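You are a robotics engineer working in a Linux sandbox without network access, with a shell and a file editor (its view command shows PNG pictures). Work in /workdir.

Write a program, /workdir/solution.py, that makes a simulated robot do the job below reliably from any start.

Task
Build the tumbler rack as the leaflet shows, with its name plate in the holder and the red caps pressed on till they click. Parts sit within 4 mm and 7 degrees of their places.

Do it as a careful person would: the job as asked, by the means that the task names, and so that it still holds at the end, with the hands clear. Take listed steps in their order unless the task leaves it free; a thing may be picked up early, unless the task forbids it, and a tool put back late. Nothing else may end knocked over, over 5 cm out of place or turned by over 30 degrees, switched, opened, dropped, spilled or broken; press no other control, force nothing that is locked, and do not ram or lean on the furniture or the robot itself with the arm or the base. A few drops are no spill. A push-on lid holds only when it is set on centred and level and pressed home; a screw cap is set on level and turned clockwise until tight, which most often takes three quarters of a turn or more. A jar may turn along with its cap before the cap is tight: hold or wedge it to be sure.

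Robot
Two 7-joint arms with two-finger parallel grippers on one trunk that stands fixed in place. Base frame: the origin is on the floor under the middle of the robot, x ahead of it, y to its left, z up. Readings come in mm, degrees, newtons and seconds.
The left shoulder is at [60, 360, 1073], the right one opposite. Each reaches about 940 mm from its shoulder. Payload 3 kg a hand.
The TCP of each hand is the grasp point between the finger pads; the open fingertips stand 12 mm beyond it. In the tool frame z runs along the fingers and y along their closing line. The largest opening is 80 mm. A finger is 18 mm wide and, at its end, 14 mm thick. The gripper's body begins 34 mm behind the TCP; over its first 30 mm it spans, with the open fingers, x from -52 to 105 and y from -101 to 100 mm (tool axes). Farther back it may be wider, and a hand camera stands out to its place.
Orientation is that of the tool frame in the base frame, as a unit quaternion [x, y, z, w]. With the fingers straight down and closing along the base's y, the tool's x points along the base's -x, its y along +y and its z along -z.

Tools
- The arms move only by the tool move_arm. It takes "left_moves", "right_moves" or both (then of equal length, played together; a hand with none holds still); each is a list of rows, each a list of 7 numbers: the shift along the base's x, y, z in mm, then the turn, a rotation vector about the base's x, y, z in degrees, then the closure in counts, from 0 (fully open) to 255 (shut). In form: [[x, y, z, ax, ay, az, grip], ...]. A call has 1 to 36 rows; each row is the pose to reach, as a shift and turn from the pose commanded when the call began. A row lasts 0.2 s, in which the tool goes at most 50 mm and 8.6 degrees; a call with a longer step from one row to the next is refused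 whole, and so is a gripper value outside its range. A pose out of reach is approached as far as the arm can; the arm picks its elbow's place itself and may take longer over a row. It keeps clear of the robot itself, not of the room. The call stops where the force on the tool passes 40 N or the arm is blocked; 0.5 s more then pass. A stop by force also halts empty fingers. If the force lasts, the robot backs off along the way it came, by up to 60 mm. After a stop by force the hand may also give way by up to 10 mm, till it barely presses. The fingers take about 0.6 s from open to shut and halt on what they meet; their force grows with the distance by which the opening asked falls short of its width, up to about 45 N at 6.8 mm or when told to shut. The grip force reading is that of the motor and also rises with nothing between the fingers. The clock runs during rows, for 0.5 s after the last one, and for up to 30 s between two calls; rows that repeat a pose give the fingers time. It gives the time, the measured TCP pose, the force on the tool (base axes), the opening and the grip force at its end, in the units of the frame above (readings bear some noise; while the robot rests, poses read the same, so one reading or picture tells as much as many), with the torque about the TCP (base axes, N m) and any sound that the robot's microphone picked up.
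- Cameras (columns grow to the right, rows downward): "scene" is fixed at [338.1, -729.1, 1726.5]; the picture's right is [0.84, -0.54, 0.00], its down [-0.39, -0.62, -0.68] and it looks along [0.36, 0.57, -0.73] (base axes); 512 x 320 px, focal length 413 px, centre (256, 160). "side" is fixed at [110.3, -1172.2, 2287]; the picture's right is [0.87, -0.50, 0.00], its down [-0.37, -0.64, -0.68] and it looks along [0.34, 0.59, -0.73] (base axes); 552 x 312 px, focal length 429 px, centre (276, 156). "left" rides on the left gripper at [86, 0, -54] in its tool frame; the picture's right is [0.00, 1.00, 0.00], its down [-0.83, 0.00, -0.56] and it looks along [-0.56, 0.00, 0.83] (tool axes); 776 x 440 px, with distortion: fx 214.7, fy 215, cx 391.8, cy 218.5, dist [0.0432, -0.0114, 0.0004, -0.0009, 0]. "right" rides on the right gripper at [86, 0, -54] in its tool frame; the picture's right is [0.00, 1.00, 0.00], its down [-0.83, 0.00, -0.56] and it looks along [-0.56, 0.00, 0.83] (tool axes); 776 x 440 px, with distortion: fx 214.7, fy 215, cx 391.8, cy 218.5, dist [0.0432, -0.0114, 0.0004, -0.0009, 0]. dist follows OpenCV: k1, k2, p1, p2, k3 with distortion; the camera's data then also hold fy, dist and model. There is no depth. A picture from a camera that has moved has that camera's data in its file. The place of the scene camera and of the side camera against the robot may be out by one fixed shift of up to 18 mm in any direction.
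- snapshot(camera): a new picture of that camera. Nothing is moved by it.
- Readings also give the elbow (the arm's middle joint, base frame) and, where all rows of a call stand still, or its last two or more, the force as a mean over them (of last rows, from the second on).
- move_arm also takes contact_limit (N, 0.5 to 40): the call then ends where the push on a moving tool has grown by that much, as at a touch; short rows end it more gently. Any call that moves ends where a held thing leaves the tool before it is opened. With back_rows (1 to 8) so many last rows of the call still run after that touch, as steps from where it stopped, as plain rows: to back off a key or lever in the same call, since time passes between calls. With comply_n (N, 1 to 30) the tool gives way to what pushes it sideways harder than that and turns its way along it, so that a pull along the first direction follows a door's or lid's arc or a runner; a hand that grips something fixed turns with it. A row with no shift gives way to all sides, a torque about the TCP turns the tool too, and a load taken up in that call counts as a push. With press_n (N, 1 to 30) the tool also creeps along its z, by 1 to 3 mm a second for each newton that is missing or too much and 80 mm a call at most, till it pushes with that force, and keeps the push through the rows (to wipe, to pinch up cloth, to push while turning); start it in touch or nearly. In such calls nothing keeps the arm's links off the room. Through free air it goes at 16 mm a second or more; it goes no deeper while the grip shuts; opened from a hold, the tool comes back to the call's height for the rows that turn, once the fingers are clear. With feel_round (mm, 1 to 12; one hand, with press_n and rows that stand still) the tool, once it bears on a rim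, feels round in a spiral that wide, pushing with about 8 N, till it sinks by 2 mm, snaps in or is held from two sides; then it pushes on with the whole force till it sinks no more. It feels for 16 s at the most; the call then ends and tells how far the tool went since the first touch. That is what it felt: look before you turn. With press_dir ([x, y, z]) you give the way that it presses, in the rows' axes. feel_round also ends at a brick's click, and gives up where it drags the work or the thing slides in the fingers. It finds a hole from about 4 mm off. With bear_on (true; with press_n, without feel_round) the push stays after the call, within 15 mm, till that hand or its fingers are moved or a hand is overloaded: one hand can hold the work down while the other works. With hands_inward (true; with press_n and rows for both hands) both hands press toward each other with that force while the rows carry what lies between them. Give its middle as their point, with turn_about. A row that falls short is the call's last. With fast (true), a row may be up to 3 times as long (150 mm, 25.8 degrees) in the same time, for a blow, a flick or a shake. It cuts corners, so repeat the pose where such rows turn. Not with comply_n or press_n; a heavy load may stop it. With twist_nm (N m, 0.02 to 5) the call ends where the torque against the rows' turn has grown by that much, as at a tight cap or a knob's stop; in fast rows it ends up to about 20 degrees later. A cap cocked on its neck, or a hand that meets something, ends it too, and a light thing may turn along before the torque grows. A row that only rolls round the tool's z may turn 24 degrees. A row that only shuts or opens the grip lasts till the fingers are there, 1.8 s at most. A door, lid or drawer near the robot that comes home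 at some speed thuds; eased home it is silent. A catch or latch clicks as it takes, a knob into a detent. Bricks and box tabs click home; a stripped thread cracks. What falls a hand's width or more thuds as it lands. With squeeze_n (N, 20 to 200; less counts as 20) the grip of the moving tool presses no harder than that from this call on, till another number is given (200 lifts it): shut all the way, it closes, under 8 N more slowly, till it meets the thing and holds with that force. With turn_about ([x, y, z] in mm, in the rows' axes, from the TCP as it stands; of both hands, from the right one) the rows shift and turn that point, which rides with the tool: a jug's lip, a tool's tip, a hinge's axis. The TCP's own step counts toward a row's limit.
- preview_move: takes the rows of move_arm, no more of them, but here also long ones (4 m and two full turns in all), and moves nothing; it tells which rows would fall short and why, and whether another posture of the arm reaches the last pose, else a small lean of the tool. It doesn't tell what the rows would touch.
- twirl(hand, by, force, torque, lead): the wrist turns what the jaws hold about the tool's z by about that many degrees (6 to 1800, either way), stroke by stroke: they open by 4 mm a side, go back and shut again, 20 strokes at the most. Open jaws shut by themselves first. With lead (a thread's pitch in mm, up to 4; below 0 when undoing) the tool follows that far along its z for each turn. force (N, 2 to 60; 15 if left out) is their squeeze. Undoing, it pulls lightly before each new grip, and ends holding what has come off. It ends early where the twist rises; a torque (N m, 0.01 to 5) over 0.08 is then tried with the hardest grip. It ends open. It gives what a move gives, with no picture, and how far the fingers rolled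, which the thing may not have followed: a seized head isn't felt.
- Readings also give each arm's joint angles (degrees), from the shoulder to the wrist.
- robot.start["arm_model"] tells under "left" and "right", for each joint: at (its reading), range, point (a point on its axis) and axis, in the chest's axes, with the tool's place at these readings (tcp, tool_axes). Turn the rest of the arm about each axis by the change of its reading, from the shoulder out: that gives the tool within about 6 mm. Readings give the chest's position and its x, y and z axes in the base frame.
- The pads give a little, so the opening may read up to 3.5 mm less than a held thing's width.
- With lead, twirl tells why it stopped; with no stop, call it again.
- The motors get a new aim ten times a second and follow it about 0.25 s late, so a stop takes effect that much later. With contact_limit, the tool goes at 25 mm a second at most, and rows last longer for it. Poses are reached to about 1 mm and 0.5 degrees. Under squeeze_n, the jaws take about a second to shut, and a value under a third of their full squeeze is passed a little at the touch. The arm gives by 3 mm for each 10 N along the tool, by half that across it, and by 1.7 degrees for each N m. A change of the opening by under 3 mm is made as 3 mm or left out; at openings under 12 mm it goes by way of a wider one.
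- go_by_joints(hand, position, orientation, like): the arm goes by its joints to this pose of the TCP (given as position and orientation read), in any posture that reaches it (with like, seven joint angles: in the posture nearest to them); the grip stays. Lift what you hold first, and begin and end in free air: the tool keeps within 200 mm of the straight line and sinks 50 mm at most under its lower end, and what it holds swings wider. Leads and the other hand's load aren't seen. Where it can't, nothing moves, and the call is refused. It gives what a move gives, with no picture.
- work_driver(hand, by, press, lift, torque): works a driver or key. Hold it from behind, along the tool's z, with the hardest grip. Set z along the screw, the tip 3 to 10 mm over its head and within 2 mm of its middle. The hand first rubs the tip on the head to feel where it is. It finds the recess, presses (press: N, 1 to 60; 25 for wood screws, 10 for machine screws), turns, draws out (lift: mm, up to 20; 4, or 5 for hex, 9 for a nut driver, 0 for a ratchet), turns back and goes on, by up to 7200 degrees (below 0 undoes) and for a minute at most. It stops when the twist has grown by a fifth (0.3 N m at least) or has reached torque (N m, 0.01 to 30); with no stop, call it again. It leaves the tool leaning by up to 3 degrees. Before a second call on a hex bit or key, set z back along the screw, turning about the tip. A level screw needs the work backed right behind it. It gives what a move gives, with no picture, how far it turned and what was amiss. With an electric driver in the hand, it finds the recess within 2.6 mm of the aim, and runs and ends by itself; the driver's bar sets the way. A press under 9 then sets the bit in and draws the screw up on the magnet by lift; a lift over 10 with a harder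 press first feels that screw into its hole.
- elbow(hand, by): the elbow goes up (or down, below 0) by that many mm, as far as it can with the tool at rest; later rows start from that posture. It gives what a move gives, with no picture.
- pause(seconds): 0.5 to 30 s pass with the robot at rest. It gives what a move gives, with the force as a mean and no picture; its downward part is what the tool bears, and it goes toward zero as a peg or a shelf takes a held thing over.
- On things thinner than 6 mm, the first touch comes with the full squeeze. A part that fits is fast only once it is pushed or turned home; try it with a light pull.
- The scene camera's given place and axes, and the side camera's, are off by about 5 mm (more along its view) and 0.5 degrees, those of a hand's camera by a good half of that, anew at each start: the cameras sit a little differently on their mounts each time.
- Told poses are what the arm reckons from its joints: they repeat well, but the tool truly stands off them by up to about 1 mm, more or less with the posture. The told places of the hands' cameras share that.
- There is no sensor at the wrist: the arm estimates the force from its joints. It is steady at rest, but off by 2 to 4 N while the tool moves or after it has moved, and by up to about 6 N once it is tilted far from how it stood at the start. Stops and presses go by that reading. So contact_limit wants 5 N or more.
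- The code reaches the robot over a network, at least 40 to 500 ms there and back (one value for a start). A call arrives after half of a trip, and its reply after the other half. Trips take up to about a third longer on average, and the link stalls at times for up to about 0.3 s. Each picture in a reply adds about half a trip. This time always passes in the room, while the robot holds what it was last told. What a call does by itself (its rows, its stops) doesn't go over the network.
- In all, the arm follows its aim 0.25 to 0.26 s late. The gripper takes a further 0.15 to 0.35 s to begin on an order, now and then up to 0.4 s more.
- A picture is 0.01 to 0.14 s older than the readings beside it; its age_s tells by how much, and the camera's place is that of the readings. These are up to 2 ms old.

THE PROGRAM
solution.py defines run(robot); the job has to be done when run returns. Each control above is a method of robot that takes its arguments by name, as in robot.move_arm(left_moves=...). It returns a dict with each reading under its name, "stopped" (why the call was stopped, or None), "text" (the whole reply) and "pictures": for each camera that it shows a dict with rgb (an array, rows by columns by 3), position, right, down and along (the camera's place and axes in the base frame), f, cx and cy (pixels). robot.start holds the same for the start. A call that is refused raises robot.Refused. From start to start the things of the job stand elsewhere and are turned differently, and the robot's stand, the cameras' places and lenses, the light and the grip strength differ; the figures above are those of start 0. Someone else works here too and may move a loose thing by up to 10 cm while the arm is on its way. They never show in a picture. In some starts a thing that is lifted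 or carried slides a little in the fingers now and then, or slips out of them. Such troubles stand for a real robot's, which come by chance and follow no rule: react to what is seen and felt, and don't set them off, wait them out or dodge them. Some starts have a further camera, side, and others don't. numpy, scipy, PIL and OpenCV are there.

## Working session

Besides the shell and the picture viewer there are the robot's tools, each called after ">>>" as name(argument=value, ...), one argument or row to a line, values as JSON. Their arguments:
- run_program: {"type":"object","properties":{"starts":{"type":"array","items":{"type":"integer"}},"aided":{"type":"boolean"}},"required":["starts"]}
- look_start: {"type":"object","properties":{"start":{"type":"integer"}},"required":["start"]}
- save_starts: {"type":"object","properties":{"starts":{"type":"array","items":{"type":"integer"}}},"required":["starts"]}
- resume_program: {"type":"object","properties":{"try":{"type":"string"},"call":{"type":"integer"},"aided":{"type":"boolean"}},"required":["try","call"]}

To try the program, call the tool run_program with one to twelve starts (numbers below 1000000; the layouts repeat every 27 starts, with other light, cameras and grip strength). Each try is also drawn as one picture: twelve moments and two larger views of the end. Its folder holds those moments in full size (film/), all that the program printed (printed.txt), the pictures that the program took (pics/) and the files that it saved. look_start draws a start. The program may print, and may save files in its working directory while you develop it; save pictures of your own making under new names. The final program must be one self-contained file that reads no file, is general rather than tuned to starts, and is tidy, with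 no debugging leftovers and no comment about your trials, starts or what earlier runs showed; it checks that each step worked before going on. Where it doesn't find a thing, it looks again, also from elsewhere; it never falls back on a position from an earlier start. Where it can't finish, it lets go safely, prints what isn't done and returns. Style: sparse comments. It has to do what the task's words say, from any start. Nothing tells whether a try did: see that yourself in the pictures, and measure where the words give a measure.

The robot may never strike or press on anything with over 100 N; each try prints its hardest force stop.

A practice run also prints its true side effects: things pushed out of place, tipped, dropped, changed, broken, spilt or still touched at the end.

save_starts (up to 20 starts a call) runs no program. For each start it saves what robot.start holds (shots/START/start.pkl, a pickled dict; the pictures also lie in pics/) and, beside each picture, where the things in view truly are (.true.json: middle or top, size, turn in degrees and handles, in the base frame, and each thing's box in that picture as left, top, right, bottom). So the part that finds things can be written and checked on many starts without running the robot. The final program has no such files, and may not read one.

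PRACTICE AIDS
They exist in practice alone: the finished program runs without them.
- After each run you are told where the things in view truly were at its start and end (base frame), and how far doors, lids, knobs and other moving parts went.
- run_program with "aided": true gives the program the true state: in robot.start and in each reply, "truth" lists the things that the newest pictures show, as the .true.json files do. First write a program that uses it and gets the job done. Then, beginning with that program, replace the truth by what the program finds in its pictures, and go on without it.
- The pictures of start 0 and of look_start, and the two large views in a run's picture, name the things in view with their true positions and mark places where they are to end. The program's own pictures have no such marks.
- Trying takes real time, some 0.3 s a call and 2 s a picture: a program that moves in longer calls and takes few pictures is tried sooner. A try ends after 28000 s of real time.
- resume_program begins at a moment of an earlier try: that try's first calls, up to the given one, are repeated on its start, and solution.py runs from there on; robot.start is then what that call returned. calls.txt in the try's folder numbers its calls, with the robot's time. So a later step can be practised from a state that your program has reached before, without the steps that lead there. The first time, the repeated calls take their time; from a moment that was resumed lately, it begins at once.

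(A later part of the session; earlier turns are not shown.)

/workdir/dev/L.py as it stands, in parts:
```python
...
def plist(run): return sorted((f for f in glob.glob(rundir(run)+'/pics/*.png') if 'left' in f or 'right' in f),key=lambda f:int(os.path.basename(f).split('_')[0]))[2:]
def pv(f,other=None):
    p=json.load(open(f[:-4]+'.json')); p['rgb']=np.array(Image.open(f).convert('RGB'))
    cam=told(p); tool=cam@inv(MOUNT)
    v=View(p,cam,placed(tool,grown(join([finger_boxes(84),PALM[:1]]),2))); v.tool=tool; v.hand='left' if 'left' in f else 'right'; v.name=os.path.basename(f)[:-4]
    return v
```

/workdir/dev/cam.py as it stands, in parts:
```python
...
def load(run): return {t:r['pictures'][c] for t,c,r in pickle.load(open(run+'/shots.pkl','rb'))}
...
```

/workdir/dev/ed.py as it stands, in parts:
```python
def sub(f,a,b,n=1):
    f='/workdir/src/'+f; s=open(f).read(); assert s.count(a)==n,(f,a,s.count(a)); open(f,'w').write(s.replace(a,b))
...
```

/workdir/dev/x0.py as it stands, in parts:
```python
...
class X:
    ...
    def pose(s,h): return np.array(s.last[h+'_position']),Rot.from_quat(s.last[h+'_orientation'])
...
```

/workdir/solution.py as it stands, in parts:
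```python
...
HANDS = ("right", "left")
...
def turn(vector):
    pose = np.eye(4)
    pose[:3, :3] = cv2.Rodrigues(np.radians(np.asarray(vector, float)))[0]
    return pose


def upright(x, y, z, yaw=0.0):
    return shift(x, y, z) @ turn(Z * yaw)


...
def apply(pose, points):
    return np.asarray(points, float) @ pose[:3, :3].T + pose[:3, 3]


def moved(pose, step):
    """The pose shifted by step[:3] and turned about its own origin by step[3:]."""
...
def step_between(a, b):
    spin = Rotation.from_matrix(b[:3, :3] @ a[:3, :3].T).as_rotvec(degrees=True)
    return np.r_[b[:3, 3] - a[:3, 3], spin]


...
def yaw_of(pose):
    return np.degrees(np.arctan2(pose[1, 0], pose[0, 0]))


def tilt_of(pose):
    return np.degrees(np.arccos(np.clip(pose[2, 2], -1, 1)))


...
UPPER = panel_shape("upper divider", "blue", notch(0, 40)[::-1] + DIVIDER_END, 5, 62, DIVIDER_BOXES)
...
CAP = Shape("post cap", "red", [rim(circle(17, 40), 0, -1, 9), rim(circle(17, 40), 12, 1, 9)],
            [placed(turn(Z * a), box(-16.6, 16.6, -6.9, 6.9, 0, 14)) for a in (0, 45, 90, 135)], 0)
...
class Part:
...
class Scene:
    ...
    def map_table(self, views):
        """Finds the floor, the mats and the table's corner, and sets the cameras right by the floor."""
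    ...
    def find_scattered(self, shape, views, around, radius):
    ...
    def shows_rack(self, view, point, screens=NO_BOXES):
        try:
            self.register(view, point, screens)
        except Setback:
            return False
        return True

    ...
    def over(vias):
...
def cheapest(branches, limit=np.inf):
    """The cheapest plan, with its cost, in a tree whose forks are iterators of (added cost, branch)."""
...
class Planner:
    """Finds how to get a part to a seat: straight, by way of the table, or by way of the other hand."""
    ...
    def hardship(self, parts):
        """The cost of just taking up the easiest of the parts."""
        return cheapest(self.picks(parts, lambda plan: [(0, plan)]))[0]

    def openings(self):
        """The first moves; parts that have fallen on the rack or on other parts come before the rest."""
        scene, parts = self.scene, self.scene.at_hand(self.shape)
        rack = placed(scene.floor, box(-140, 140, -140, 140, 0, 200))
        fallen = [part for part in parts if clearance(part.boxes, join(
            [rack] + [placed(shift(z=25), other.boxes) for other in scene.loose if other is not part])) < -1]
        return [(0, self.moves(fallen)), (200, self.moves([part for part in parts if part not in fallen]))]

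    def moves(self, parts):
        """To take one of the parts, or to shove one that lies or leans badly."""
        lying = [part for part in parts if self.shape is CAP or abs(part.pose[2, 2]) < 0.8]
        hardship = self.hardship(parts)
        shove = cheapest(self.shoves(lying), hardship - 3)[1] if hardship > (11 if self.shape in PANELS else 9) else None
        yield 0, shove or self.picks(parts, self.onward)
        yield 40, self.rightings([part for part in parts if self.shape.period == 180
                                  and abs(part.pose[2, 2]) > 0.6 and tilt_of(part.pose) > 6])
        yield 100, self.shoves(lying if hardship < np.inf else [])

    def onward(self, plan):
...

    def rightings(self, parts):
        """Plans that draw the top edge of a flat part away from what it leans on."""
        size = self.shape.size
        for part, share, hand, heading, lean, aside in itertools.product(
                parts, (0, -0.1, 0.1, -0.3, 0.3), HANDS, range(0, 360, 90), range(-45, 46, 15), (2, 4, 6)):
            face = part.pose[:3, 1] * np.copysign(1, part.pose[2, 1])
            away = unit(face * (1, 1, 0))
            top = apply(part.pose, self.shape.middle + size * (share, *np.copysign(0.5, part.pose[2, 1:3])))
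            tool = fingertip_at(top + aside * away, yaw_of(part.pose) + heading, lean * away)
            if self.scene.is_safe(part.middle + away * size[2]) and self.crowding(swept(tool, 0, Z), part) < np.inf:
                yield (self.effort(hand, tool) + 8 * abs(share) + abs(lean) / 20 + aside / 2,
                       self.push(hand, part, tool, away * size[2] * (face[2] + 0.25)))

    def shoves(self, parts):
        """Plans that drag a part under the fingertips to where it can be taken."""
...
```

View /tmp/f3836.png

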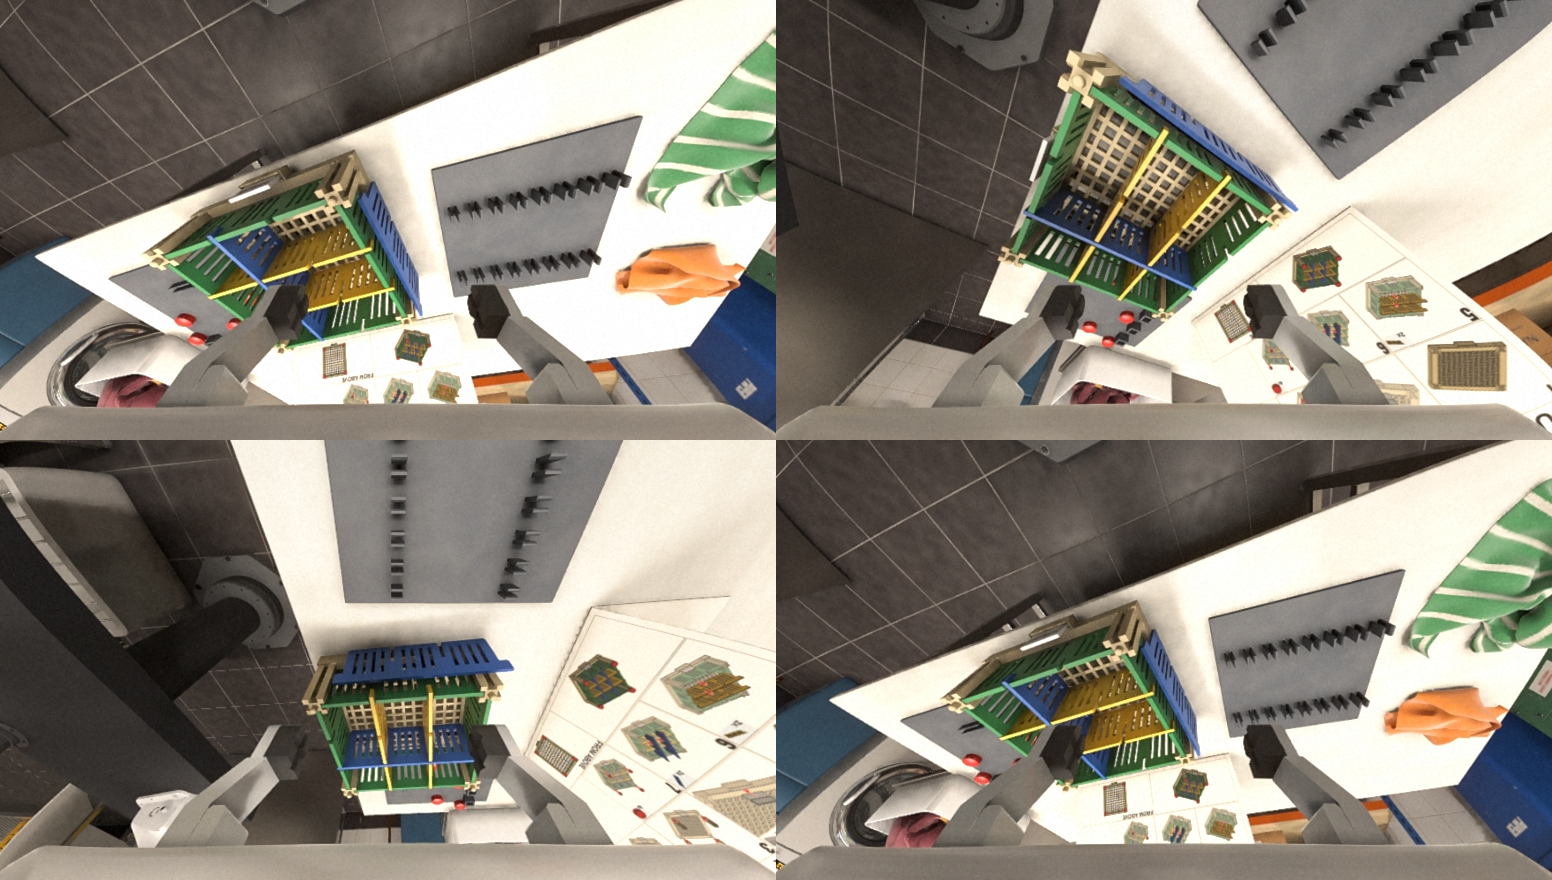

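```bash
cd /workdir && sed -n 1015,1218p solution.py; cat dev/t78.py; grep -n "def rested" -A14 solution.py; grep -n "^UPPER\|^LOWER\|^WALL\|^PANELS\|^STEPS\|^TABLE\|^MAT" solution.py; grep -ln "rightings" dev/*.py src/*
```

```text
# ---------------------------------------------------------------- what is where

class Part:
    def __init__(self, shape, pose):
        self.shape, self.pose, self.tries = shape, pose, 0

    @property
    def boxes(self):
        return placed(self.pose, self.shape.boxes)

    @property
    def middle(self):
        return apply(self.pose, self.shape.middle)


class Seat(Part):
    """A part's place in the floor's frame; depth is the way from its first touch to home."""

    def __init__(self, shape, depth, x, y, z, yaw=0.0):
        super().__init__(shape, upright(x, y, z, yaw))
        self.depth, self.filled = depth, False

    def misfit(self, pose):
        return norm(apply(pose, self.shape.middle) - self.middle) + np.radians(tilt_of(pose)) * self.shape.high[0] / 2

    def holds(self, pose):
        """Whether a part so posed is at least partly in this seat."""
        offs = pose[:3, 3] - self.pose[:3, 3], apply(pose, self.shape.middle) - self.middle
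        return (tilt_of(pose) < (45 if self.shape is PLATE else 20)
                and any(norm(off[:2]) < 8 and -4 < off[2] < self.depth for off in offs))


def lies_over(points, pose, shape):
    return (abs(apply(inv(pose), points)[..., :2]) < shape.high[:2]).all(-1)


def rack_seats():
    foot = FLOOR_TOP - TENON
    return ([Seat(PLATE, TENON, -142, 0, foot, 90)]
            + [Seat(POST, TENON, x, y, foot) for x, y in square(POST_PITCH)]
            + [Seat(WALL, 80, x, y, FLOOR_TOP, 90 * bool(x)) for x, y in fourfold([(POST_PITCH, 0)])]
            + [Seat(LOWER, 79, x, 0, FLOOR_TOP, 90) for x in (-NOTCH, NOTCH)]
            + [Seat(UPPER, 79, 0, y, FLOOR_TOP) for y in (-NOTCH, NOTCH)]
            + [Seat(CAP, PEG_TOP - POST_TOP, x, y, foot + POST_TOP) for x, y in square(POST_PITCH)])


# What stands on the mats, in a mat's frame, and the furniture, from the table's front right corner.
PANEL_SLOTS = [shift(0, 31 * (k - 3.5), MAT_TOP) for k in range(8)]
PANEL_TOPS = [placed_edges(slot, rim(rectangle(-109, 109, -2.8, 2.8), 78.5, 1, 30)) for slot in PANEL_SLOTS]
FULL_MAT = Shape("mat with panels", None, [MAT.edges, *PANEL_TOPS], [MAT.boxes, box(-126, 126, -111, 111, MAT_TOP, 86)])
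PLATE_SLOT = upright(-90, 0, MAT_TOP, 90)
COMBS = join(box(x - 9, x + 9, -117, 117, 0, 34) for x in (-74, 74))
NESTS = join([box(77, 103, y - 13, y + 13, 0, 26.5) for y in (-93, -31, 31, 93)] + [box(-98, -82, -26, 26, 0, 22)])
TABLE_TOP = box(0, 800, 0, 1250, -60, 0)
FURNITURE = join([box(275, 600, -200, 23, 0, 86), box(330, 560, -200, -60, 0, 180), box(368, 520, 1010, 1250, 0, 50),
                  box(40, 285, 1108, 1250, 0, 60), placed(shift(x=412) @ turn(Y * 30), box(0, 10, 280, 800, 0, 330))])
LAUNDRY = {"red": box(290, 590, -330, -25, 0, 150), "green": join([box(60, 270, 1005, 1108, 0, 4), FURNITURE[3:4]])}


class Scene:
    def __init__(self, arms):
        self.arms = arms
        self.mounts = dict.fromkeys(HANDS, MOUNT)
        self.seats, self.loose, self.mats = rack_seats(), [], {}
        self.floor = self.corner = None
        self.panel_lost = False  # it might be standing on top of the rack
        self.rack_missed = 0  # in how many pictures in a row

    @property
    def ground(self):
        return join([placed(self.corner, TABLE_TOP)] + [placed(mat, MAT.boxes) for mat in self.mats.values()])

    @property
    def fixtures(self):
        return join(map(placed, (self.mats["left"], self.mats["right"], self.corner), (COMBS, NESTS, FURNITURE)))

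    @property
    def clutter(self):
        return grown(placed(self.corner, join([FURNITURE, LAUNDRY["green"]])), 8)

    def look(self, hand):
        picture = self.arms.robot.snapshot(camera=hand)["pictures"][hand]
        tool = self.arms.tool(hand)
        fingers = placed(tool, grown(join([finger_boxes(self.arms.gap(hand) + 4), PALM[:1]]), 2))
        view = View(picture, tool @ self.mounts[hand], join([fingers, self.arms.boxes(OTHER[hand])]))
        view.hand, view.tool = hand, tool
        return view

    def level(self, points):
        on_mat = sum(lies_over(points, mat, MAT) for mat in self.mats.values())
        return TABLE + np.maximum(FLOOR_TOP * lies_over(points, self.floor, FLOOR), MAT_TOP * on_mat)

    def is_safe(self, point):
        """Whether a part lying there is well on the table and within reach."""
        return (apply(inv(self.corner), point)[:2] > 35).all() and point[0] < 920

    def rack(self):
        """The floor with the parts that sit on it."""
        parts = [seat for seat in self.seats if seat.filled]
        return Shape("rack", "tan", [FLOOR.edges, HOLDER.edges] + [placed_edges(p.pose, p.shape.edges) for p in parts],
                     [FLOOR.boxes] + [p.boxes for p in parts])

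    def rack_boxes(self):
        return placed(self.floor, join([FLOOR.boxes] + [seat.boxes for seat in self.seats if seat.filled]))

    def work_place(self):
        """Where the floor is best built on: squared up, as near as it is borne, and between the mats."""
        pose = upright(0, 0, self.floor[2, 3], 90 * round(yaw_of(self.floor) / 90))
        outline = apply(pose, corners(FLOOR.boxes))
        right = apply(self.mats["right"], corners(MAT.boxes))[:, 1].max() - outline[:, 1].min() + 14
        left = apply(self.mats["left"], corners(MAT.boxes))[:, 1].min() - outline[:, 1].max() - 14
        x = self.corner[0, 3] + 12 - min(apply(pose, seat.middle)[0] for seat in self.seats)
        return shift(min(x, self.floor[0, 3]), np.clip(0, right, left) if right < left else (right + left) / 2) @ pose

    def parts(self, without=None):
        seated = [Part(s.shape, self.floor @ s.pose) for s in self.seats if s.filled and s is not without]
        return [Part(FLOOR, self.floor)] + seated + [part for part in self.loose if part is not without]

    def screens(self, without=None):
        return join([self.fixtures] + [part.boxes for part in self.parts(without)])

    def obstacles(self):
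        if self.corner is None:
            return NO_BOXES
        return join([self.ground, self.screens()]
                    + [placed(self.floor, box(-150, 150, -150, 150, 0, 195))] * self.panel_lost)

    def open_seats(self, shape):
        return [seat for seat in self.seats if seat.shape is shape and not seat.filled]

    def plate_slots(self):
        return self.mats["right"] @ PLATE_SLOT, self.floor @ self.seats[0].pose

    def at_hand(self, shape):
        return [part for part in self.loose if part.shape is shape]

    def missing(self, shape):
        return len(self.open_seats(shape)) - len(self.at_hand(shape))

    def map_table(self, views):
        """Finds the floor, the mats and the table's corner, and sets the cameras right by the floor."""
        fits = [(view, find_floor(view)) for view in views]
        fits = [(view, fit.pose) for view, fit in fits if fit.score > 0.68 and fit.count > 300]
        if any(sum(view.hand == hand for view, _ in fits) < 2 for hand in HANDS):
            raise Setback("the rack floor is not found")
        fits = [(view, pose @ turn(Z * 90 * round(wrap(yaw_of(fits[0][1]) - yaw_of(pose)) / 90))) for view, pose in fits]
        sides = [turn(Z * yaw) for yaw in (0, 90, 180, 270)]
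        scores = [sum(Fit(HOLDER, pose @ side, [view], (0.5, 0.5, 0.5, 0.1, 0.1, 0.1), reaches=(2,)).score ** 2
                      for view, pose in fits) for side in sides]
        side = sides[int(np.argmax(scores))]
        self.mounts, self.floor, misfit = calibrate([(v.hand, v.tool, inv(v.camera) @ pose @ side) for v, pose in fits])
        if misfit > 6 or max(scores) < 1.3 * sorted(scores)[-2]:
            raise Setback("the pictures of the rack floor do not agree")
        for view in views:
            view.camera = view.tool @ self.mounts[view.hand]
        for hand, shape in (("left", FULL_MAT), ("right", MAT)):
            fit = find_mat(views, sorted((0, 640 * SIDE[hand])), placed(self.floor, FLOOR.boxes), shape)
            if fit.score < 0.3:
                raise Setback(f"the {hand} mat is not found")
            self.mats[hand] = fit.pose
        self.corner = shift(*[find_table_edge(views, self.mats["right"], *ways) for ways in ((X, -Y), (Y, -X))], TABLE)

    def follow_mats(self, views):
        """Notes where a mat and the parts on it now lie if it has been pushed."""
        screens = join(part.boxes for part in self.parts())
        for hand, mat in self.mats.items():
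            known = Fit(MAT, mat, views, (1, 1, 0.1, 0.01, 0.01, 0.3), screens, (2,))
            found = find_mat(views, mat[1, 3] + [-260, 260], screens)
            if (min(known.count, found.count) > 150 and found.score > max(1.4 * known.score, 0.5)
                    and close_to(found.pose, mat, 120, 20)):
                self.mats[hand] = found.pose
                for part in self.loose:
                    if lies_over(part.middle, mat, MAT):
                        part.pose = found.pose @ inv(mat) @ part.pose

    def clashes(self, shape, pose, slack):
        """The known parts that the shape would run into; on the rack, panels of different kinds may interlock."""
        return [part for part in self.parts() if clearance(placed(pose, shape.boxes), part.boxes) < -slack
                and (part in self.loose or part.shape is shape or not (shape in PANELS and part.shape in PANELS))]

    def has_room(self, shape, pose, slack):
        """Whether the shape could be there, given that loose parts of other shapes may have been pushed aside."""
        return (clearance(placed(pose, shape.boxes), self.ground) > -slack
                and all(part in self.loose and part.shape is not shape for part in self.clashes(shape, pose, slack)))

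    def accept(self, shape, fit, views, least=0.5):
        """Notes a fitted part as loose or as sitting in a seat, if the fit is to be believed."""
        part = Part(shape, right_way_up(fit.pose, views) if shape is CAP else fit.pose)
        if shape is PLATE and not any(close_to(part.pose, slot, 6, 5) for slot in self.plate_slots()):
            name = lettering(part.pose, views, self.screens())
            part.pose = part.pose @ PLATE.swung(Y * 180 * (name < 0))
            least = 0.72 if abs(name) > 0.015 else np.inf
        seats = [seat for seat in self.open_seats(shape) if seat.holds(inv(self.floor) @ part.pose)]
        clashes = self.clashes(shape, fit.pose, 4)
        plain = fit.score + coloured(shape, fit.pose, views, self.screens()) > 1.55 and fit.count > 120
        room = self.has_room(shape, fit.pose, 8) if plain else self.has_room(shape, fit.pose, 4) and not clashes
        good = fit.score > least and fit.count > 30 and is_there(shape, fit, views, self.screens()) and bool(seats or room)
        if good and seats and shape is not CAP and seats[0].misfit(inv(self.floor) @ part.pose) < 3:
            seats[0].filled = True
        elif good:
            later = STEPS[STEPS.index(shape) + 1:]
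            self.loose = [other for other in self.loose if other not in clashes or other.shape not in later] + [part]
        return good

from L import *
out=[]
for f in plist(sys.argv[1]):
    p=json.load(open(f[:-4]+'.json')); tool=told(p)@inv(MOUNT); h='left' if 'left' in f else 'right'
    out.append('%s%s(%d,%d,%d|%d)'%(os.path.basename(f).split('_')[0],h[0],*tool[:3,3],lean_and_heading(h,tool)[3]))
print(' '.join(out))
703:def rested(shape, pose, level):
704-    """The nearest pose in which the shape rests flat on what is under it."""
705-    up = upmost_axis(pose)
706-    flat = moved(pose @ shift(*shape.middle), np.r_[0, 0, 0, unit(np.cross(up, Z)) * np.degrees(np.arccos(min(up[2], 1)))])
707-    height = level(flat[:3, 3])
708-    flat = flat @ shift(*-shape.middle)
709-    return shift(z=height - apply(flat, corners(shape.boxes))[:, 2].min()) @ flat
710-
711-
712-def either_end(shape, pose):
713-    ends = [pose] if shape in (CAP, PLATE) else [pose, pose @ shape.swung(X * 180, Z * (58 if shape is POST else 39))]
714-    return [end for end in ends if shape is not POST or tilt_of(end) < 165]
715-
716-
717-def variants(shape, pose, level):
20:TABLE = 740.0
194:MAT_TOP = 8.0
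310:WALL = panel_shape("rack wall", "green", [(107, 0), (109, 3.5), (109, 79)] + notch(79, 57), 6, 63,
312:LOWER = panel_shape("lower divider", "yellow", DIVIDER_END + notch(78, 38), 5, 62, DIVIDER_BOXES)
313:UPPER = panel_shape("upper divider", "blue", notch(0, 40)[::-1] + DIVIDER_END, 5, 62, DIVIDER_BOXES)
318:MAT = Shape("mat", None, [prism(rectangle(-149, 149, -129, 129), 0, MAT_TOP, 6)], [box(-149, 149, -129, 129, 0, MAT_TOP)])
319:PANELS = (WALL, LOWER, UPPER)
320:STEPS = (PLATE, POST, *PANELS, CAP)
1068:TABLE_TOP = box(0, 800, 0, 1250, -60, 0)
dev/_all.py
src/70_plan.py
```

```bash
cd /workdir && cat dev/L.py; cat dev/ed.py; cat mk.sh; cat > dev/t90.py <<'E'
from L import *
import pickle,time
run='runs/043_start3836'
fs=plist(run) if plist(run) else plist('043_start3836')
print(len(fs), fs[:12])
E
python3 dev/t90.py
```

```text
import glob,pickle,os,time,sys,json
from PIL import Image, ImageDraw
_src=''.join(open(f).read() for f in sorted(glob.glob('/workdir/src/[0-9]*.py')))
if open('/workdir/dev/_all.py').read()!=_src:
    _t='/workdir/dev/_all%d.tmp'%os.getpid(); open(_t,'w').write(_src); os.replace(_t,'/workdir/dev/_all.py')
from _all import *
np.set_printoptions(suppress=True,precision=2,linewidth=200)
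from cam import load,stack
def told(p):
    T=np.eye(4); T[:3,:3]=Rotation.from_matrix(np.c_[p['right'],p['down'],p['along']]).as_matrix(); T[:3,3]=p['position']; return T
def toolp(p):
    T=np.eye(4); T[:3,:3]=Rotation.from_quat(p['quat']).as_matrix(); T[:3,3]=p['tcp']; return T
def draw(view,items,s=2,crop=None,screens=NO_BOXES,flip=True):
    im=Image.fromarray(view.picture['rgb']); im=im.resize((int(im.width*s),int(im.height*s)),Image.BICUBIC); d=ImageDraw.Draw(im)
    for sh,pose in items:
        i=visible_edges(view,sh,pose,screens)
        if not len(i): continue
        t=Trace(view,sh,pose,i,2); m,st=t.misses(pose)
        for (u,v),mm in zip((t.pixels+.5)*s,m): d.rectangle([u-1,v-1,u,v],fill=(0,255,255) if abs(mm)<.8 else (255,0,255))
    if crop is not None: im=im.crop([int(c*s) for c in crop])
    return im.rotate(180) if flip and view.rgb.shape[1]==776 else im
def pic(view):
    p=dict(view.picture); p['position']=view.eye; p['right'],p['down'],p['along']=view.camera[:3,:3].T; return p
def rel(a,b): return step_between(np.eye(4),inv(a)@b)

def dl(run,pat='*'):
    return [dict(pickle.load(open(f,'rb')),file=os.path.basename(f)) for f in sorted(glob.glob('/workdir/runs/%s/d*_%s.pkl'%(run,pat)))]
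def truth(s):
    out={}
    for f in glob.glob('/workdir/shots/%d/pics/*.true.json'%s):
        for t in json.load(open(f))['things']: out[(t['name'],tuple(t['centre']) if 'centre' in t else tuple(t.get('top',())))]=t
    return list(out.values())
def grid(ims,out,cols=2,labels=None):
    W=max(i.width for i in ims);H=max(i.height for i in ims)
    M=Image.new('RGB',(W*cols,H*((len(ims)+cols-1)//cols)))
    for k,i in enumerate(ims):
        i=i.copy()
        if labels: ImageDraw.Draw(i).text((4,2),str(labels[k]),fill=(255,255,0),font_size=18,stroke_width=2,stroke_fill=(0,0,0))
        M.paste(i,((k%cols)*W,(k//cols)*H))
    M.save(out)
def img(d,s=1):
    im=Image.fromarray(d['picture']['rgb']).rotate(180); return im.resize((int(im.width*s),int(im.height*s)),Image.LANCZOS) if s!=1 else im
SURV=[0,4,9,11,13,16,17,18,19,21,23,24]
def mkview(d,mount=None):
    return View(d['picture'],d['tool']@mount if mount is not None else told(d['picture']),join([placed(d['tool'],grown(hand_boxes(d['gap'])[:8],3)),d['other']]))
SHAPES={s.name:s for s in (POST,WALL,LOWER,UPPER,PLATE,CAP)}
def rundir(run): return "/workdir/runs/"+run if os.path.isdir("/workdir/runs/"+run) else sorted(glob.glob('/workdir/runs/%s*'%run))[0]
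def vlist(run): return sorted(int(os.path.basename(f)[1:-4]) for f in glob.glob(rundir(run)+'/v*.pkl'))
def vw(run,n):
    d=pickle.load(open(rundir(run)+'/v%03d.pkl'%n,'rb'))
    pics=sorted((f for f in glob.glob(rundir(run)+'/pics/*.png')),key=lambda f:int(os.path.basename(f).split('_')[0]))
    vs=vlist(run); f=pics[len(pics)-len(vs)+vs.index(n)]; assert d['hand'] in f
    v=View(dict(d['picture'],rgb=np.array(Image.open(f).convert('RGB'))),d['camera'],d['screens']); v.hand,v.tool,v.gap,v.state,v.n=d['hand'],d['tool'],d['gap'],d['state'],n
    return v
def mkscene(state,arms=None):
    sc=Scene(arms); LOG.restore(sc,state); return sc
def mark(run,n): return mkscene(pickle.load(open(rundir(run)+'/m%03d.pkl'%n,'rb')))
def plist(run): return sorted((f for f in glob.glob(rundir(run)+'/pics/*.png') if 'left' in f or 'right' in f),key=lambda f:int(os.path.basename(f).split('_')[0]))[2:]
def pv(f,other=None):
    p=json.load(open(f[:-4]+'.json')); p['rgb']=np.array(Image.open(f).convert('RGB'))
    cam=told(p); tool=cam@inv(MOUNT)
    v=View(p,cam,placed(tool,grown(join([finger_boxes(84),PALM[:1]]),2))); v.tool=tool; v.hand='left' if 'left' in f else 'right'; v.name=os.path.basename(f)[:-4]
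    return v
def sub(f,a,b,n=1):
    f='/workdir/src/'+f; s=open(f).read(); assert s.count(a)==n,(f,a,s.count(a)); open(f,'w').write(s.replace(a,b))
def between(f,a,b,new):
    f='/workdir/src/'+f; s=open(f).read(); assert s.count(a)==1,(a,s.count(a)); i=s.index(a); j=s.index(b,i) if b else len(s); open(f,'w').write(s[:i]+new+s[j:])
H,D,G,SH,V,F,A,S,P,B='00_head.py 01_dev.py 10_geom.py 20_shapes.py 30_view.py 40_find.py 50_arms.py 60_scene.py 70_plan.py 80_build.py'.split()
#!/bin/sh
cd /workdir; cat src/[0-9]*.py $1 > solution.py; python3 -m py_compile solution.pyTraceback (most recent call last):
  File "/workdir/dev/t90.py", line 4, in <module>
    fs=plist(run) if plist(run) else plist('043_start3836')
                     ~~~~~^^^^^
  File "/workdir/dev/L.py", line 58, in plist
    def plist(run): return sorted((f for f in glob.glob(rundir(run)+'/pics/*.png') if 'left' in f or 'right' in f),key=lambda f:int(os.path.basename(f).split('_')[0]))[2:]
                                                        ~~~~~~^^^^^
  File "/workdir/dev/L.py", line 47, in rundir
    def rundir(run): return "/workdir/runs/"+run if os.path.isdir("/workdir/runs/"+run) else sorted(glob.glob('/workdir/runs/%s*'%run))[0]
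                                                                                             ~~~~~~~~~~~~~~~~~~~~~~~~~~~~~~~~~~~~~~~~~~^^^
IndexError: list index out of range
```

```bash
cd /workdir && cat > dev/t90.py <<'E'
from L import *
import pickle,time
fs=plist('043_start3836')
sc=Scene(None)
sc.map_table([pv(f) for f in fs[:8]])
print(sc.floor[:3,3],yaw_of(sc.floor))
for s in sc.seats:
    s.filled = s.shape is not CAP and not (s.shape is UPPER and apply(sc.floor,s.middle)[1]>sc.floor[1,3])
views=[pv(f) for f in fs[-3:]]
for v in views: v.camera=v.tool@sc.mounts[v.hand]
sc.floor=upright(697,2,sc.floor[2,3],1)
print(sc.shows_rack(views[0],sc.floor[:3,3]), sc.floor[:3,3], yaw_of(sc.floor))
sc.find_scattered(UPPER,views,np.array([740,180,800.]),230)
for p in sc.loose: print(p.middle,tilt_of(p.pose),p.pose[:3,1])
pickle.dump(dict(floor=sc.floor,corner=sc.corner,mats=sc.mats,filled=[s.filled for s in sc.seats],pose=sc.loose[0].pose),open('/tmp/s3836.pkl','wb'))
pl=Planner(sc,UPPER,{h:[] for h in HANDS})
t=time.time(); print('hardship',pl.hardship(sc.loose),time.time()-t)
part=sc.loose[0]
for tilt in (-1,1,3):
    p=Part(UPPER,upright(*part.pose[:3,3],yaw_of(part.pose))); p.pose=moved(p.pose,np.r_[0,0,0,tilt,0,0]); sc.loose=[p]
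    pl=Planner(sc,UPPER,{h:[] for h in HANDS})
    t=time.time(); c,plan=cheapest(pl.rightings([p])); print(tilt,c,time.time()-t)
    if plan:
        tool=p.pose@plan.grasp.pose; print(plan.hand,tool,step_between(p.pose,plan.target))
E
python3 dev/t90.py; grep -n "def finger_boxes" -B12 -A22 solution.py; grep -n "DIVIDER_END =\|DIVIDER_BOXES =" solution.py; sed -n '/def confirm/,/def inspect/p' solution.py
```

```text
holder [5.23 0.35 0.   1.08]
calib [  1.41   0.83  -3.69  -0.05   0.08   0.19   3.7    1.11  -1.07  -0.18   0.09   0.09 782.32  38.83 739.88  -2.56] 0.93
mat [783.42 342.55 740.  ] yaw -5.1 tilt 0.0 0.73
mat [ 773.   -285.1   739.98] yaw -0.2 tilt 0.0 0.77
[782.32  38.83 739.88] -2.559271238218002
  register left 0.76 0.62 2018 [-0.26  0.56  0.68  0.04  0.04 -0.27]
True [696.74   2.56 740.  ] 0.7292830119251591
  found upper divider [724.04 141.53 740.23] yaw 0.9 tilt 3.5 0.81 810 0.95 0 []
[724.2  139.13 779.16] 3.5237769420376392 [-0.02  1.    0.06]
hardship inf 1.5292837619781494
-1 inf 0.34892773628234863
1 1.4060120113340258 0.32428646087646484
left [[ -0.02   1.     0.   723.97]
 [  1.     0.02  -0.   144.66]
 [ -0.    -0.    -1.   830.56]
 [  0.     0.     0.     1.  ]] [-0.34 20.86  0.    0.    0.    0.  ]
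3 1.4074525872835857 0.30345606803894043
left [[ -0.02   1.     0.   723.97]
 [  1.     0.02  -0.   141.94]
 [ -0.    -0.    -1.   830.56]
 [  0.     0.     0.     1.  ]] [-0.38 23.58  0.    0.    0.    0.  ]
322-
323-# ---------------------------------------------------------------- pictures
324-
325-COLOURS = {"tan": (40, 22, 0.13, 0.62), "red": (2, 13, 0.3, 1), "green": (135, 35, 0.25, 1),
326-           "yellow": (47, 14, 0.5, 1), "blue": (220, 25, 0.3, 1)}  # hue, its spread, least and most saturation
327-MOUNT = shift(86, 0, -54) @ turn(Y * -34.16) @ turn(Z * 90)
328-FINGER = ((9, 12, 0, 12.3), (9, 14, -8, 0), (10, 17, -13, -8), (10.5, 21.5, -18, -13), (10.5, 26, -36, -18))
329-PALM = join([box(-18, 18, -102, 102, -52, -34), box(-26, 26, -104, 104, -126, -52), box(-53, -26, -20, 20, -88, -46.5),
330-             box(26, 80, -10, 10, -98, -66), placed(MOUNT, box(-22, 22, -13, 13, -25, -2)),
331-             box(-46, 46, -46, 46, -260, -100)])
332-
333-
334:def finger_boxes(gap):
335-    return join(box(-half, half, side * gap / 2, side * (gap / 2 + thick), z0, z1)
336-                for side in (-1, 1) for half, thick, z0, z1 in FINGER)
337-
338-
339-@functools.cache
340-def hand_boxes(gap):
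341-    return join([finger_boxes(gap), PALM])
342-
343-
344-class View:
345-    def __init__(self, picture, camera, screens=NO_BOXES):
346-        self.picture, self.camera, self.screens = picture, camera, screens
347-        self.rgb = cv2.GaussianBlur(np.asarray(picture["rgb"], np.float32), (0, 0), 0.6)
348-
349-    @functools.cached_property
350-    def hsv(self):
351-        high, low = self.rgb.max(-1), self.rgb.min(-1)
352-        grey = self.rgb[(high < 235) & (high > 70) & (high - low < 0.2 * high)]
353-        cast = np.median(grey / grey.mean(-1, keepdims=True), 0) if len(grey) else 1
354-        return cv2.cvtColor(np.float32(self.rgb / cast / 255), cv2.COLOR_RGB2HSV).transpose(2, 0, 1)
355-
356-    def mask(self, colour):
304:DIVIDER_END = [(112, 0), (114, 3.5), (114, 59), (124, 59), (126, 62), (126, 78)]
305:DIVIDER_BOXES = [box(-114, 114, -2.5, 2.5, 0, 59), box(-126, 126, -2.5, 2.5, 59, 78)]
    def confirm(self, view, part):
        """Measures a loose part anew; where the fingers hide its edges, its colour will do."""
        screens = self.screens(part)
        lean = 0.7 if norm(step_between(part.pose, rested(part.shape, part.pose, self.level))) < 4 else 2

        def fit_from(pose):
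            return Fit(part.shape, pose, [view], (2.5, 2.5, 1, lean, lean, 4), screens, frame=shift(*part.middle))

        fit = best_fit(fit_from(shift(*off) @ part.pose) for off in [(0, 0), *circle(3, 4)])
        if is_there(part.shape, fit, [view], screens):
            part.pose = fit.pose
        elif fit.count > 10 or coloured(part.shape, part.pose, [view], screens) < 0.9:
            raise Setback(f"the {part.shape.name} is no longer where it was")

    def inspect(self, views, seat):
```

```bash
cd /workdir && cp solution.py /tmp/solution_v14_final.py && cd dev && python3 - <<'E'
from ed import *
sub(P,'''        """To take one of the parts, or to shove one that lies or leans badly."""
''','''        """To take one of the parts, to shove one that lies or leans badly, or at last to tip one over."""
        on_edge = [part for part in parts if self.shape.period == 180 and abs(part.pose[2, 2]) > 0.6]
''')
sub(P,'''        yield 40, self.rightings([part for part in parts if self.shape.period == 180
                                  and abs(part.pose[2, 2]) > 0.6 and tilt_of(part.pose) > 6])
        yield 100, self.shoves(lying if hardship < np.inf else [])
''','''        yield 40, self.rightings([part for part in on_edge if tilt_of(part.pose) > 6], (1,))
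        yield 100, self.shoves(lying if hardship < np.inf else [])
        yield 400, self.rightings(on_edge if hardship == np.inf else [], (1, -1))
''')
sub(P,'''    def rightings(self, parts):
        """Plans that draw the top edge of a flat part away from what it leans on."""
        size = self.shape.size
        for part, share, hand, heading, lean, aside in itertools.product(
                parts, (0, -0.1, 0.1, -0.3, 0.3), HANDS, range(0, 360, 90), range(-45, 46, 15), (2, 4, 6)):
            face = part.pose[:3, 1] * np.copysign(1, part.pose[2, 1])
''','''    def rightings(self, parts, senses):
        """Plans that draw the top edge of a flat part against its lean (sense 1) or with it (sense -1)."""
        size = self.shape.size
        for part, sense, share, hand, heading, lean, aside in itertools.product(
                parts, senses, (0, -0.1, 0.1, -0.3, 0.3), HANDS, range(0, 360, 90), range(-45, 46, 15), (2, 4, 6)):
            face = sense * part.pose[:3, 1] * np.copysign(1, part.pose[2, 1])
''')
E
cd .. && cat > dev/t91.py <<'E'
from L import *
d=pickle.load(open('/tmp/s3836.pkl','rb'))
sc=Scene(None); sc.floor,sc.corner,sc.mats=d['floor'],d['corner'],d['mats']
for s,f in zip(sc.seats,d['filled']): s.filled=f
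def show(name,pose):
    p=Part(UPPER,pose); sc.loose=[p]
    pl=Planner(sc,UPPER,{h:[] for h in HANDS})
    t=time.time(); c,plan=cheapest(pl.openings()); print(name,p.middle,round(c,1),'%.1fs'%(time.time()-t),end=' ')
    if plan:
        tool=p.pose@plan.grasp.pose; print(plan.hand,'w',plan.grasp.width,tool[:3,3],tool[:3,2],step_between(p.pose,plan.target)[:3],bool(plan.seat),bool(plan.next_grasp))
    else: print()
    return plan
show('seen',d['pose'])
up=upright(*d['pose'][:3,3],yaw_of(d['pose']))
for tilt in (-2,-0.5,0.5): show(tilt,moved(up,np.r_[0,-1,0,tilt,0,0]))
for dy,roll in ((2,-90),(2,-84),(8,-84)):
    pose=moved(up@turn(X*roll),np.r_[0,dy,2.5,0,0,0])
    plan=show(('flat',dy,roll),pose)
    if plan and not plan.grasp.width: show('  then',plan.target)
E
python3 dev/t91.py 2>&1 | grep -v "^  plan"; python3 final.py; diff /tmp/solution_v14_final.py solution.py
```

```text
seen [724.2  139.13 779.16] 401.4 3.1s left w 0 [724.28 141.24 830.54] [-0. -0. -1.] [-0.39 24.29  0.  ] False False
-2 [724.04 141.89 779.21] 401.4 2.9s left w 0 [724.05 142.75 830.57] [ 0. -0. -1.] [-0.27 16.78  0.  ] False False
-0.5 [724.04 140.87 779.23] 401.4 2.6s left w 0 [724.05 140.71 830.55] [ 0. -0. -1.] [-0.3  18.82  0.  ] False False
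0.5 [724.04 140.19 779.23] 401.4 3.0s left w 0 [723.97 144.34 830.55] [ 0. -0. -1.] [-0.32 20.18  0.  ] False False
('flat', 2, -90) [723.42 182.52 742.73] 200.0 26.9s left w 0 [723.42 182.52 757.53] [ 0. -0. -1.] [-99.76   6.98   0.  ] False False
  then [623.66 189.5  742.73] 222.0 2.2s right w 78.0 [527.67 187.95 742.08] [ 0.  0. -1.] [  81.73 -165.34  184.  ] False True
('flat', 2, -84) [723.42 182.31 746.81] 200.0 24.4s left w 0 [734.14 178.56 765.05] [ 0.22 -0.13 -0.97] [-99.76   6.98   0.  ] False False
  then [623.66 189.28 746.81] 222.2 2.4s right w 5.0 [519.87 175.68 745.55] [ 0.92 -0.39 -0.04] [  60.58 -172.73  177.55] False True
('flat', 8, -84) [723.42 188.31 746.81] 200.0 25.4s left w 0 [723.42 188.31 761.62] [ 0. -0. -1.] [-100.    0.    0.] False False
  then [623.42 188.31 746.81] 222.2 2.2s right w 5.0 [519.62 174.7  745.55] [ 0.92 -0.39 -0.04] [  60.83 -171.75  177.55] False True
2242 lines; longest 124 ; over 125: 0
1584c1584,1585
<         """To take one of the parts, or to shove one that lies or leans badly."""
---
>         """To take one of the parts, to shove one that lies or leans badly, or at last to tip one over."""
>         on_edge = [part for part in parts if self.shape.period == 180 and abs(part.pose[2, 2]) > 0.6]
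1589,1590c1590
<         yield 40, self.rightings([part for part in parts if self.shape.period == 180
<                                   and abs(part.pose[2, 2]) > 0.6 and tilt_of(part.pose) > 6])
---
>         yield 40, self.rightings([part for part in on_edge if tilt_of(part.pose) > 6], (1,))
1591a1592
>         yield 400, self.rightings(on_edge if hardship == np.inf else [], (1, -1))
1688,1689c1689,1690
<     def rightings(self, parts):
<         """Plans that draw the top edge of a flat part away from what it leans on."""
---
>     def rightings(self, parts, senses):
>         """Plans that draw the top edge of a flat part against its lean (sense 1) or with it (sense -1)."""
1691,1693c1692,1694
<         for part, share, hand, heading, lean, aside in itertools.product(
<                 parts, (0, -0.1, 0.1, -0.3, 0.3), HANDS, range(0, 360, 90), range(-45, 46, 15), (2, 4, 6)):
<             face = part.pose[:3, 1] * np.copysign(1, part.pose[2, 1])
---
>         for part, sense, share, hand, heading, lean, aside in itertools.product(
>                 parts, senses, (0, -0.1, 0.1, -0.3, 0.3), HANDS, range(0, 360, 90), range(-45, 46, 15), (2, 4, 6)):
>             face = sense * part.pose[:3, 1] * np.copysign(1, part.pose[2, 1])
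```

```bash
cd /workdir/dev && python3 - <<'E'
from ed import *
sub(P,"np.copysign(0.5, part.pose[2, 1:3])))","np.copysign(0.5, part.pose[2, 1:3] * (sense, 1))))")
E
cd .. && sed -i '/^for dy,roll/,$d' dev/t91.py && python3 dev/t91.py && python3 final.py && rm -rf /tmp/src_v15 && cp -r src /tmp/src_v15 && grep -c "DEV\|pickle\|open(" solution.py; sed -n 1583,1593p solution.py; sed -n 1689,1702p solution.py
```

```text
seen [724.2  139.13 779.16] 401.4 3.1s left w 0 [724.28 141.24 830.54] [-0. -0. -1.] [-0.39 24.29  0.  ] False False
-2 [724.04 141.89 779.21] 401.4 2.9s left w 0 [723.97 147.75 830.4 ] [ 0. -0. -1.] [-0.27 16.78  0.  ] False False
-0.5 [724.04 140.87 779.23] 401.4 3.0s left w 0 [723.97 145.71 830.51] [ 0. -0. -1.] [-0.3  18.82  0.  ] False False
0.5 [724.04 140.19 779.23] 401.4 3.1s left w 0 [723.97 144.34 830.55] [ 0. -0. -1.] [-0.32 20.18  0.  ] False False
2242 lines; longest 124 ; over 125: 0
0
    def moves(self, parts):
        """To take one of the parts, to shove one that lies or leans badly, or at last to tip one over."""
        on_edge = [part for part in parts if self.shape.period == 180 and abs(part.pose[2, 2]) > 0.6]
        lying = [part for part in parts if self.shape is CAP or abs(part.pose[2, 2]) < 0.8]
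        hardship = self.hardship(parts)
        shove = cheapest(self.shoves(lying), hardship - 3)[1] if hardship > (11 if self.shape in PANELS else 9) else None
        yield 0, shove or self.picks(parts, self.onward)
        yield 40, self.rightings([part for part in on_edge if tilt_of(part.pose) > 6], (1,))
        yield 100, self.shoves(lying if hardship < np.inf else [])
        yield 400, self.rightings(on_edge if hardship == np.inf else [], (1, -1))

    def rightings(self, parts, senses):
        """Plans that draw the top edge of a flat part against its lean (sense 1) or with it (sense -1)."""
        size = self.shape.size
        for part, sense, share, hand, heading, lean, aside in itertools.product(
                parts, senses, (0, -0.1, 0.1, -0.3, 0.3), HANDS, range(0, 360, 90), range(-45, 46, 15), (2, 4, 6)):
            face = sense * part.pose[:3, 1] * np.copysign(1, part.pose[2, 1])
            away = unit(face * (1, 1, 0))
            top = apply(part.pose, self.shape.middle + size * (share, *np.copysign(0.5, part.pose[2, 1:3] * (sense, 1))))
            tool = fingertip_at(top + aside * away, yaw_of(part.pose) + heading, lean * away)
            if self.scene.is_safe(part.middle + away * size[2]) and self.crowding(swept(tool, 0, Z), part) < np.inf:
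                yield (self.effort(hand, tool) + 8 * abs(share) + abs(lean) / 20 + aside / 2,
                       self.push(hand, part, tool, away * size[2] * (face[2] + 0.25)))

    def shoves(self, parts):
```

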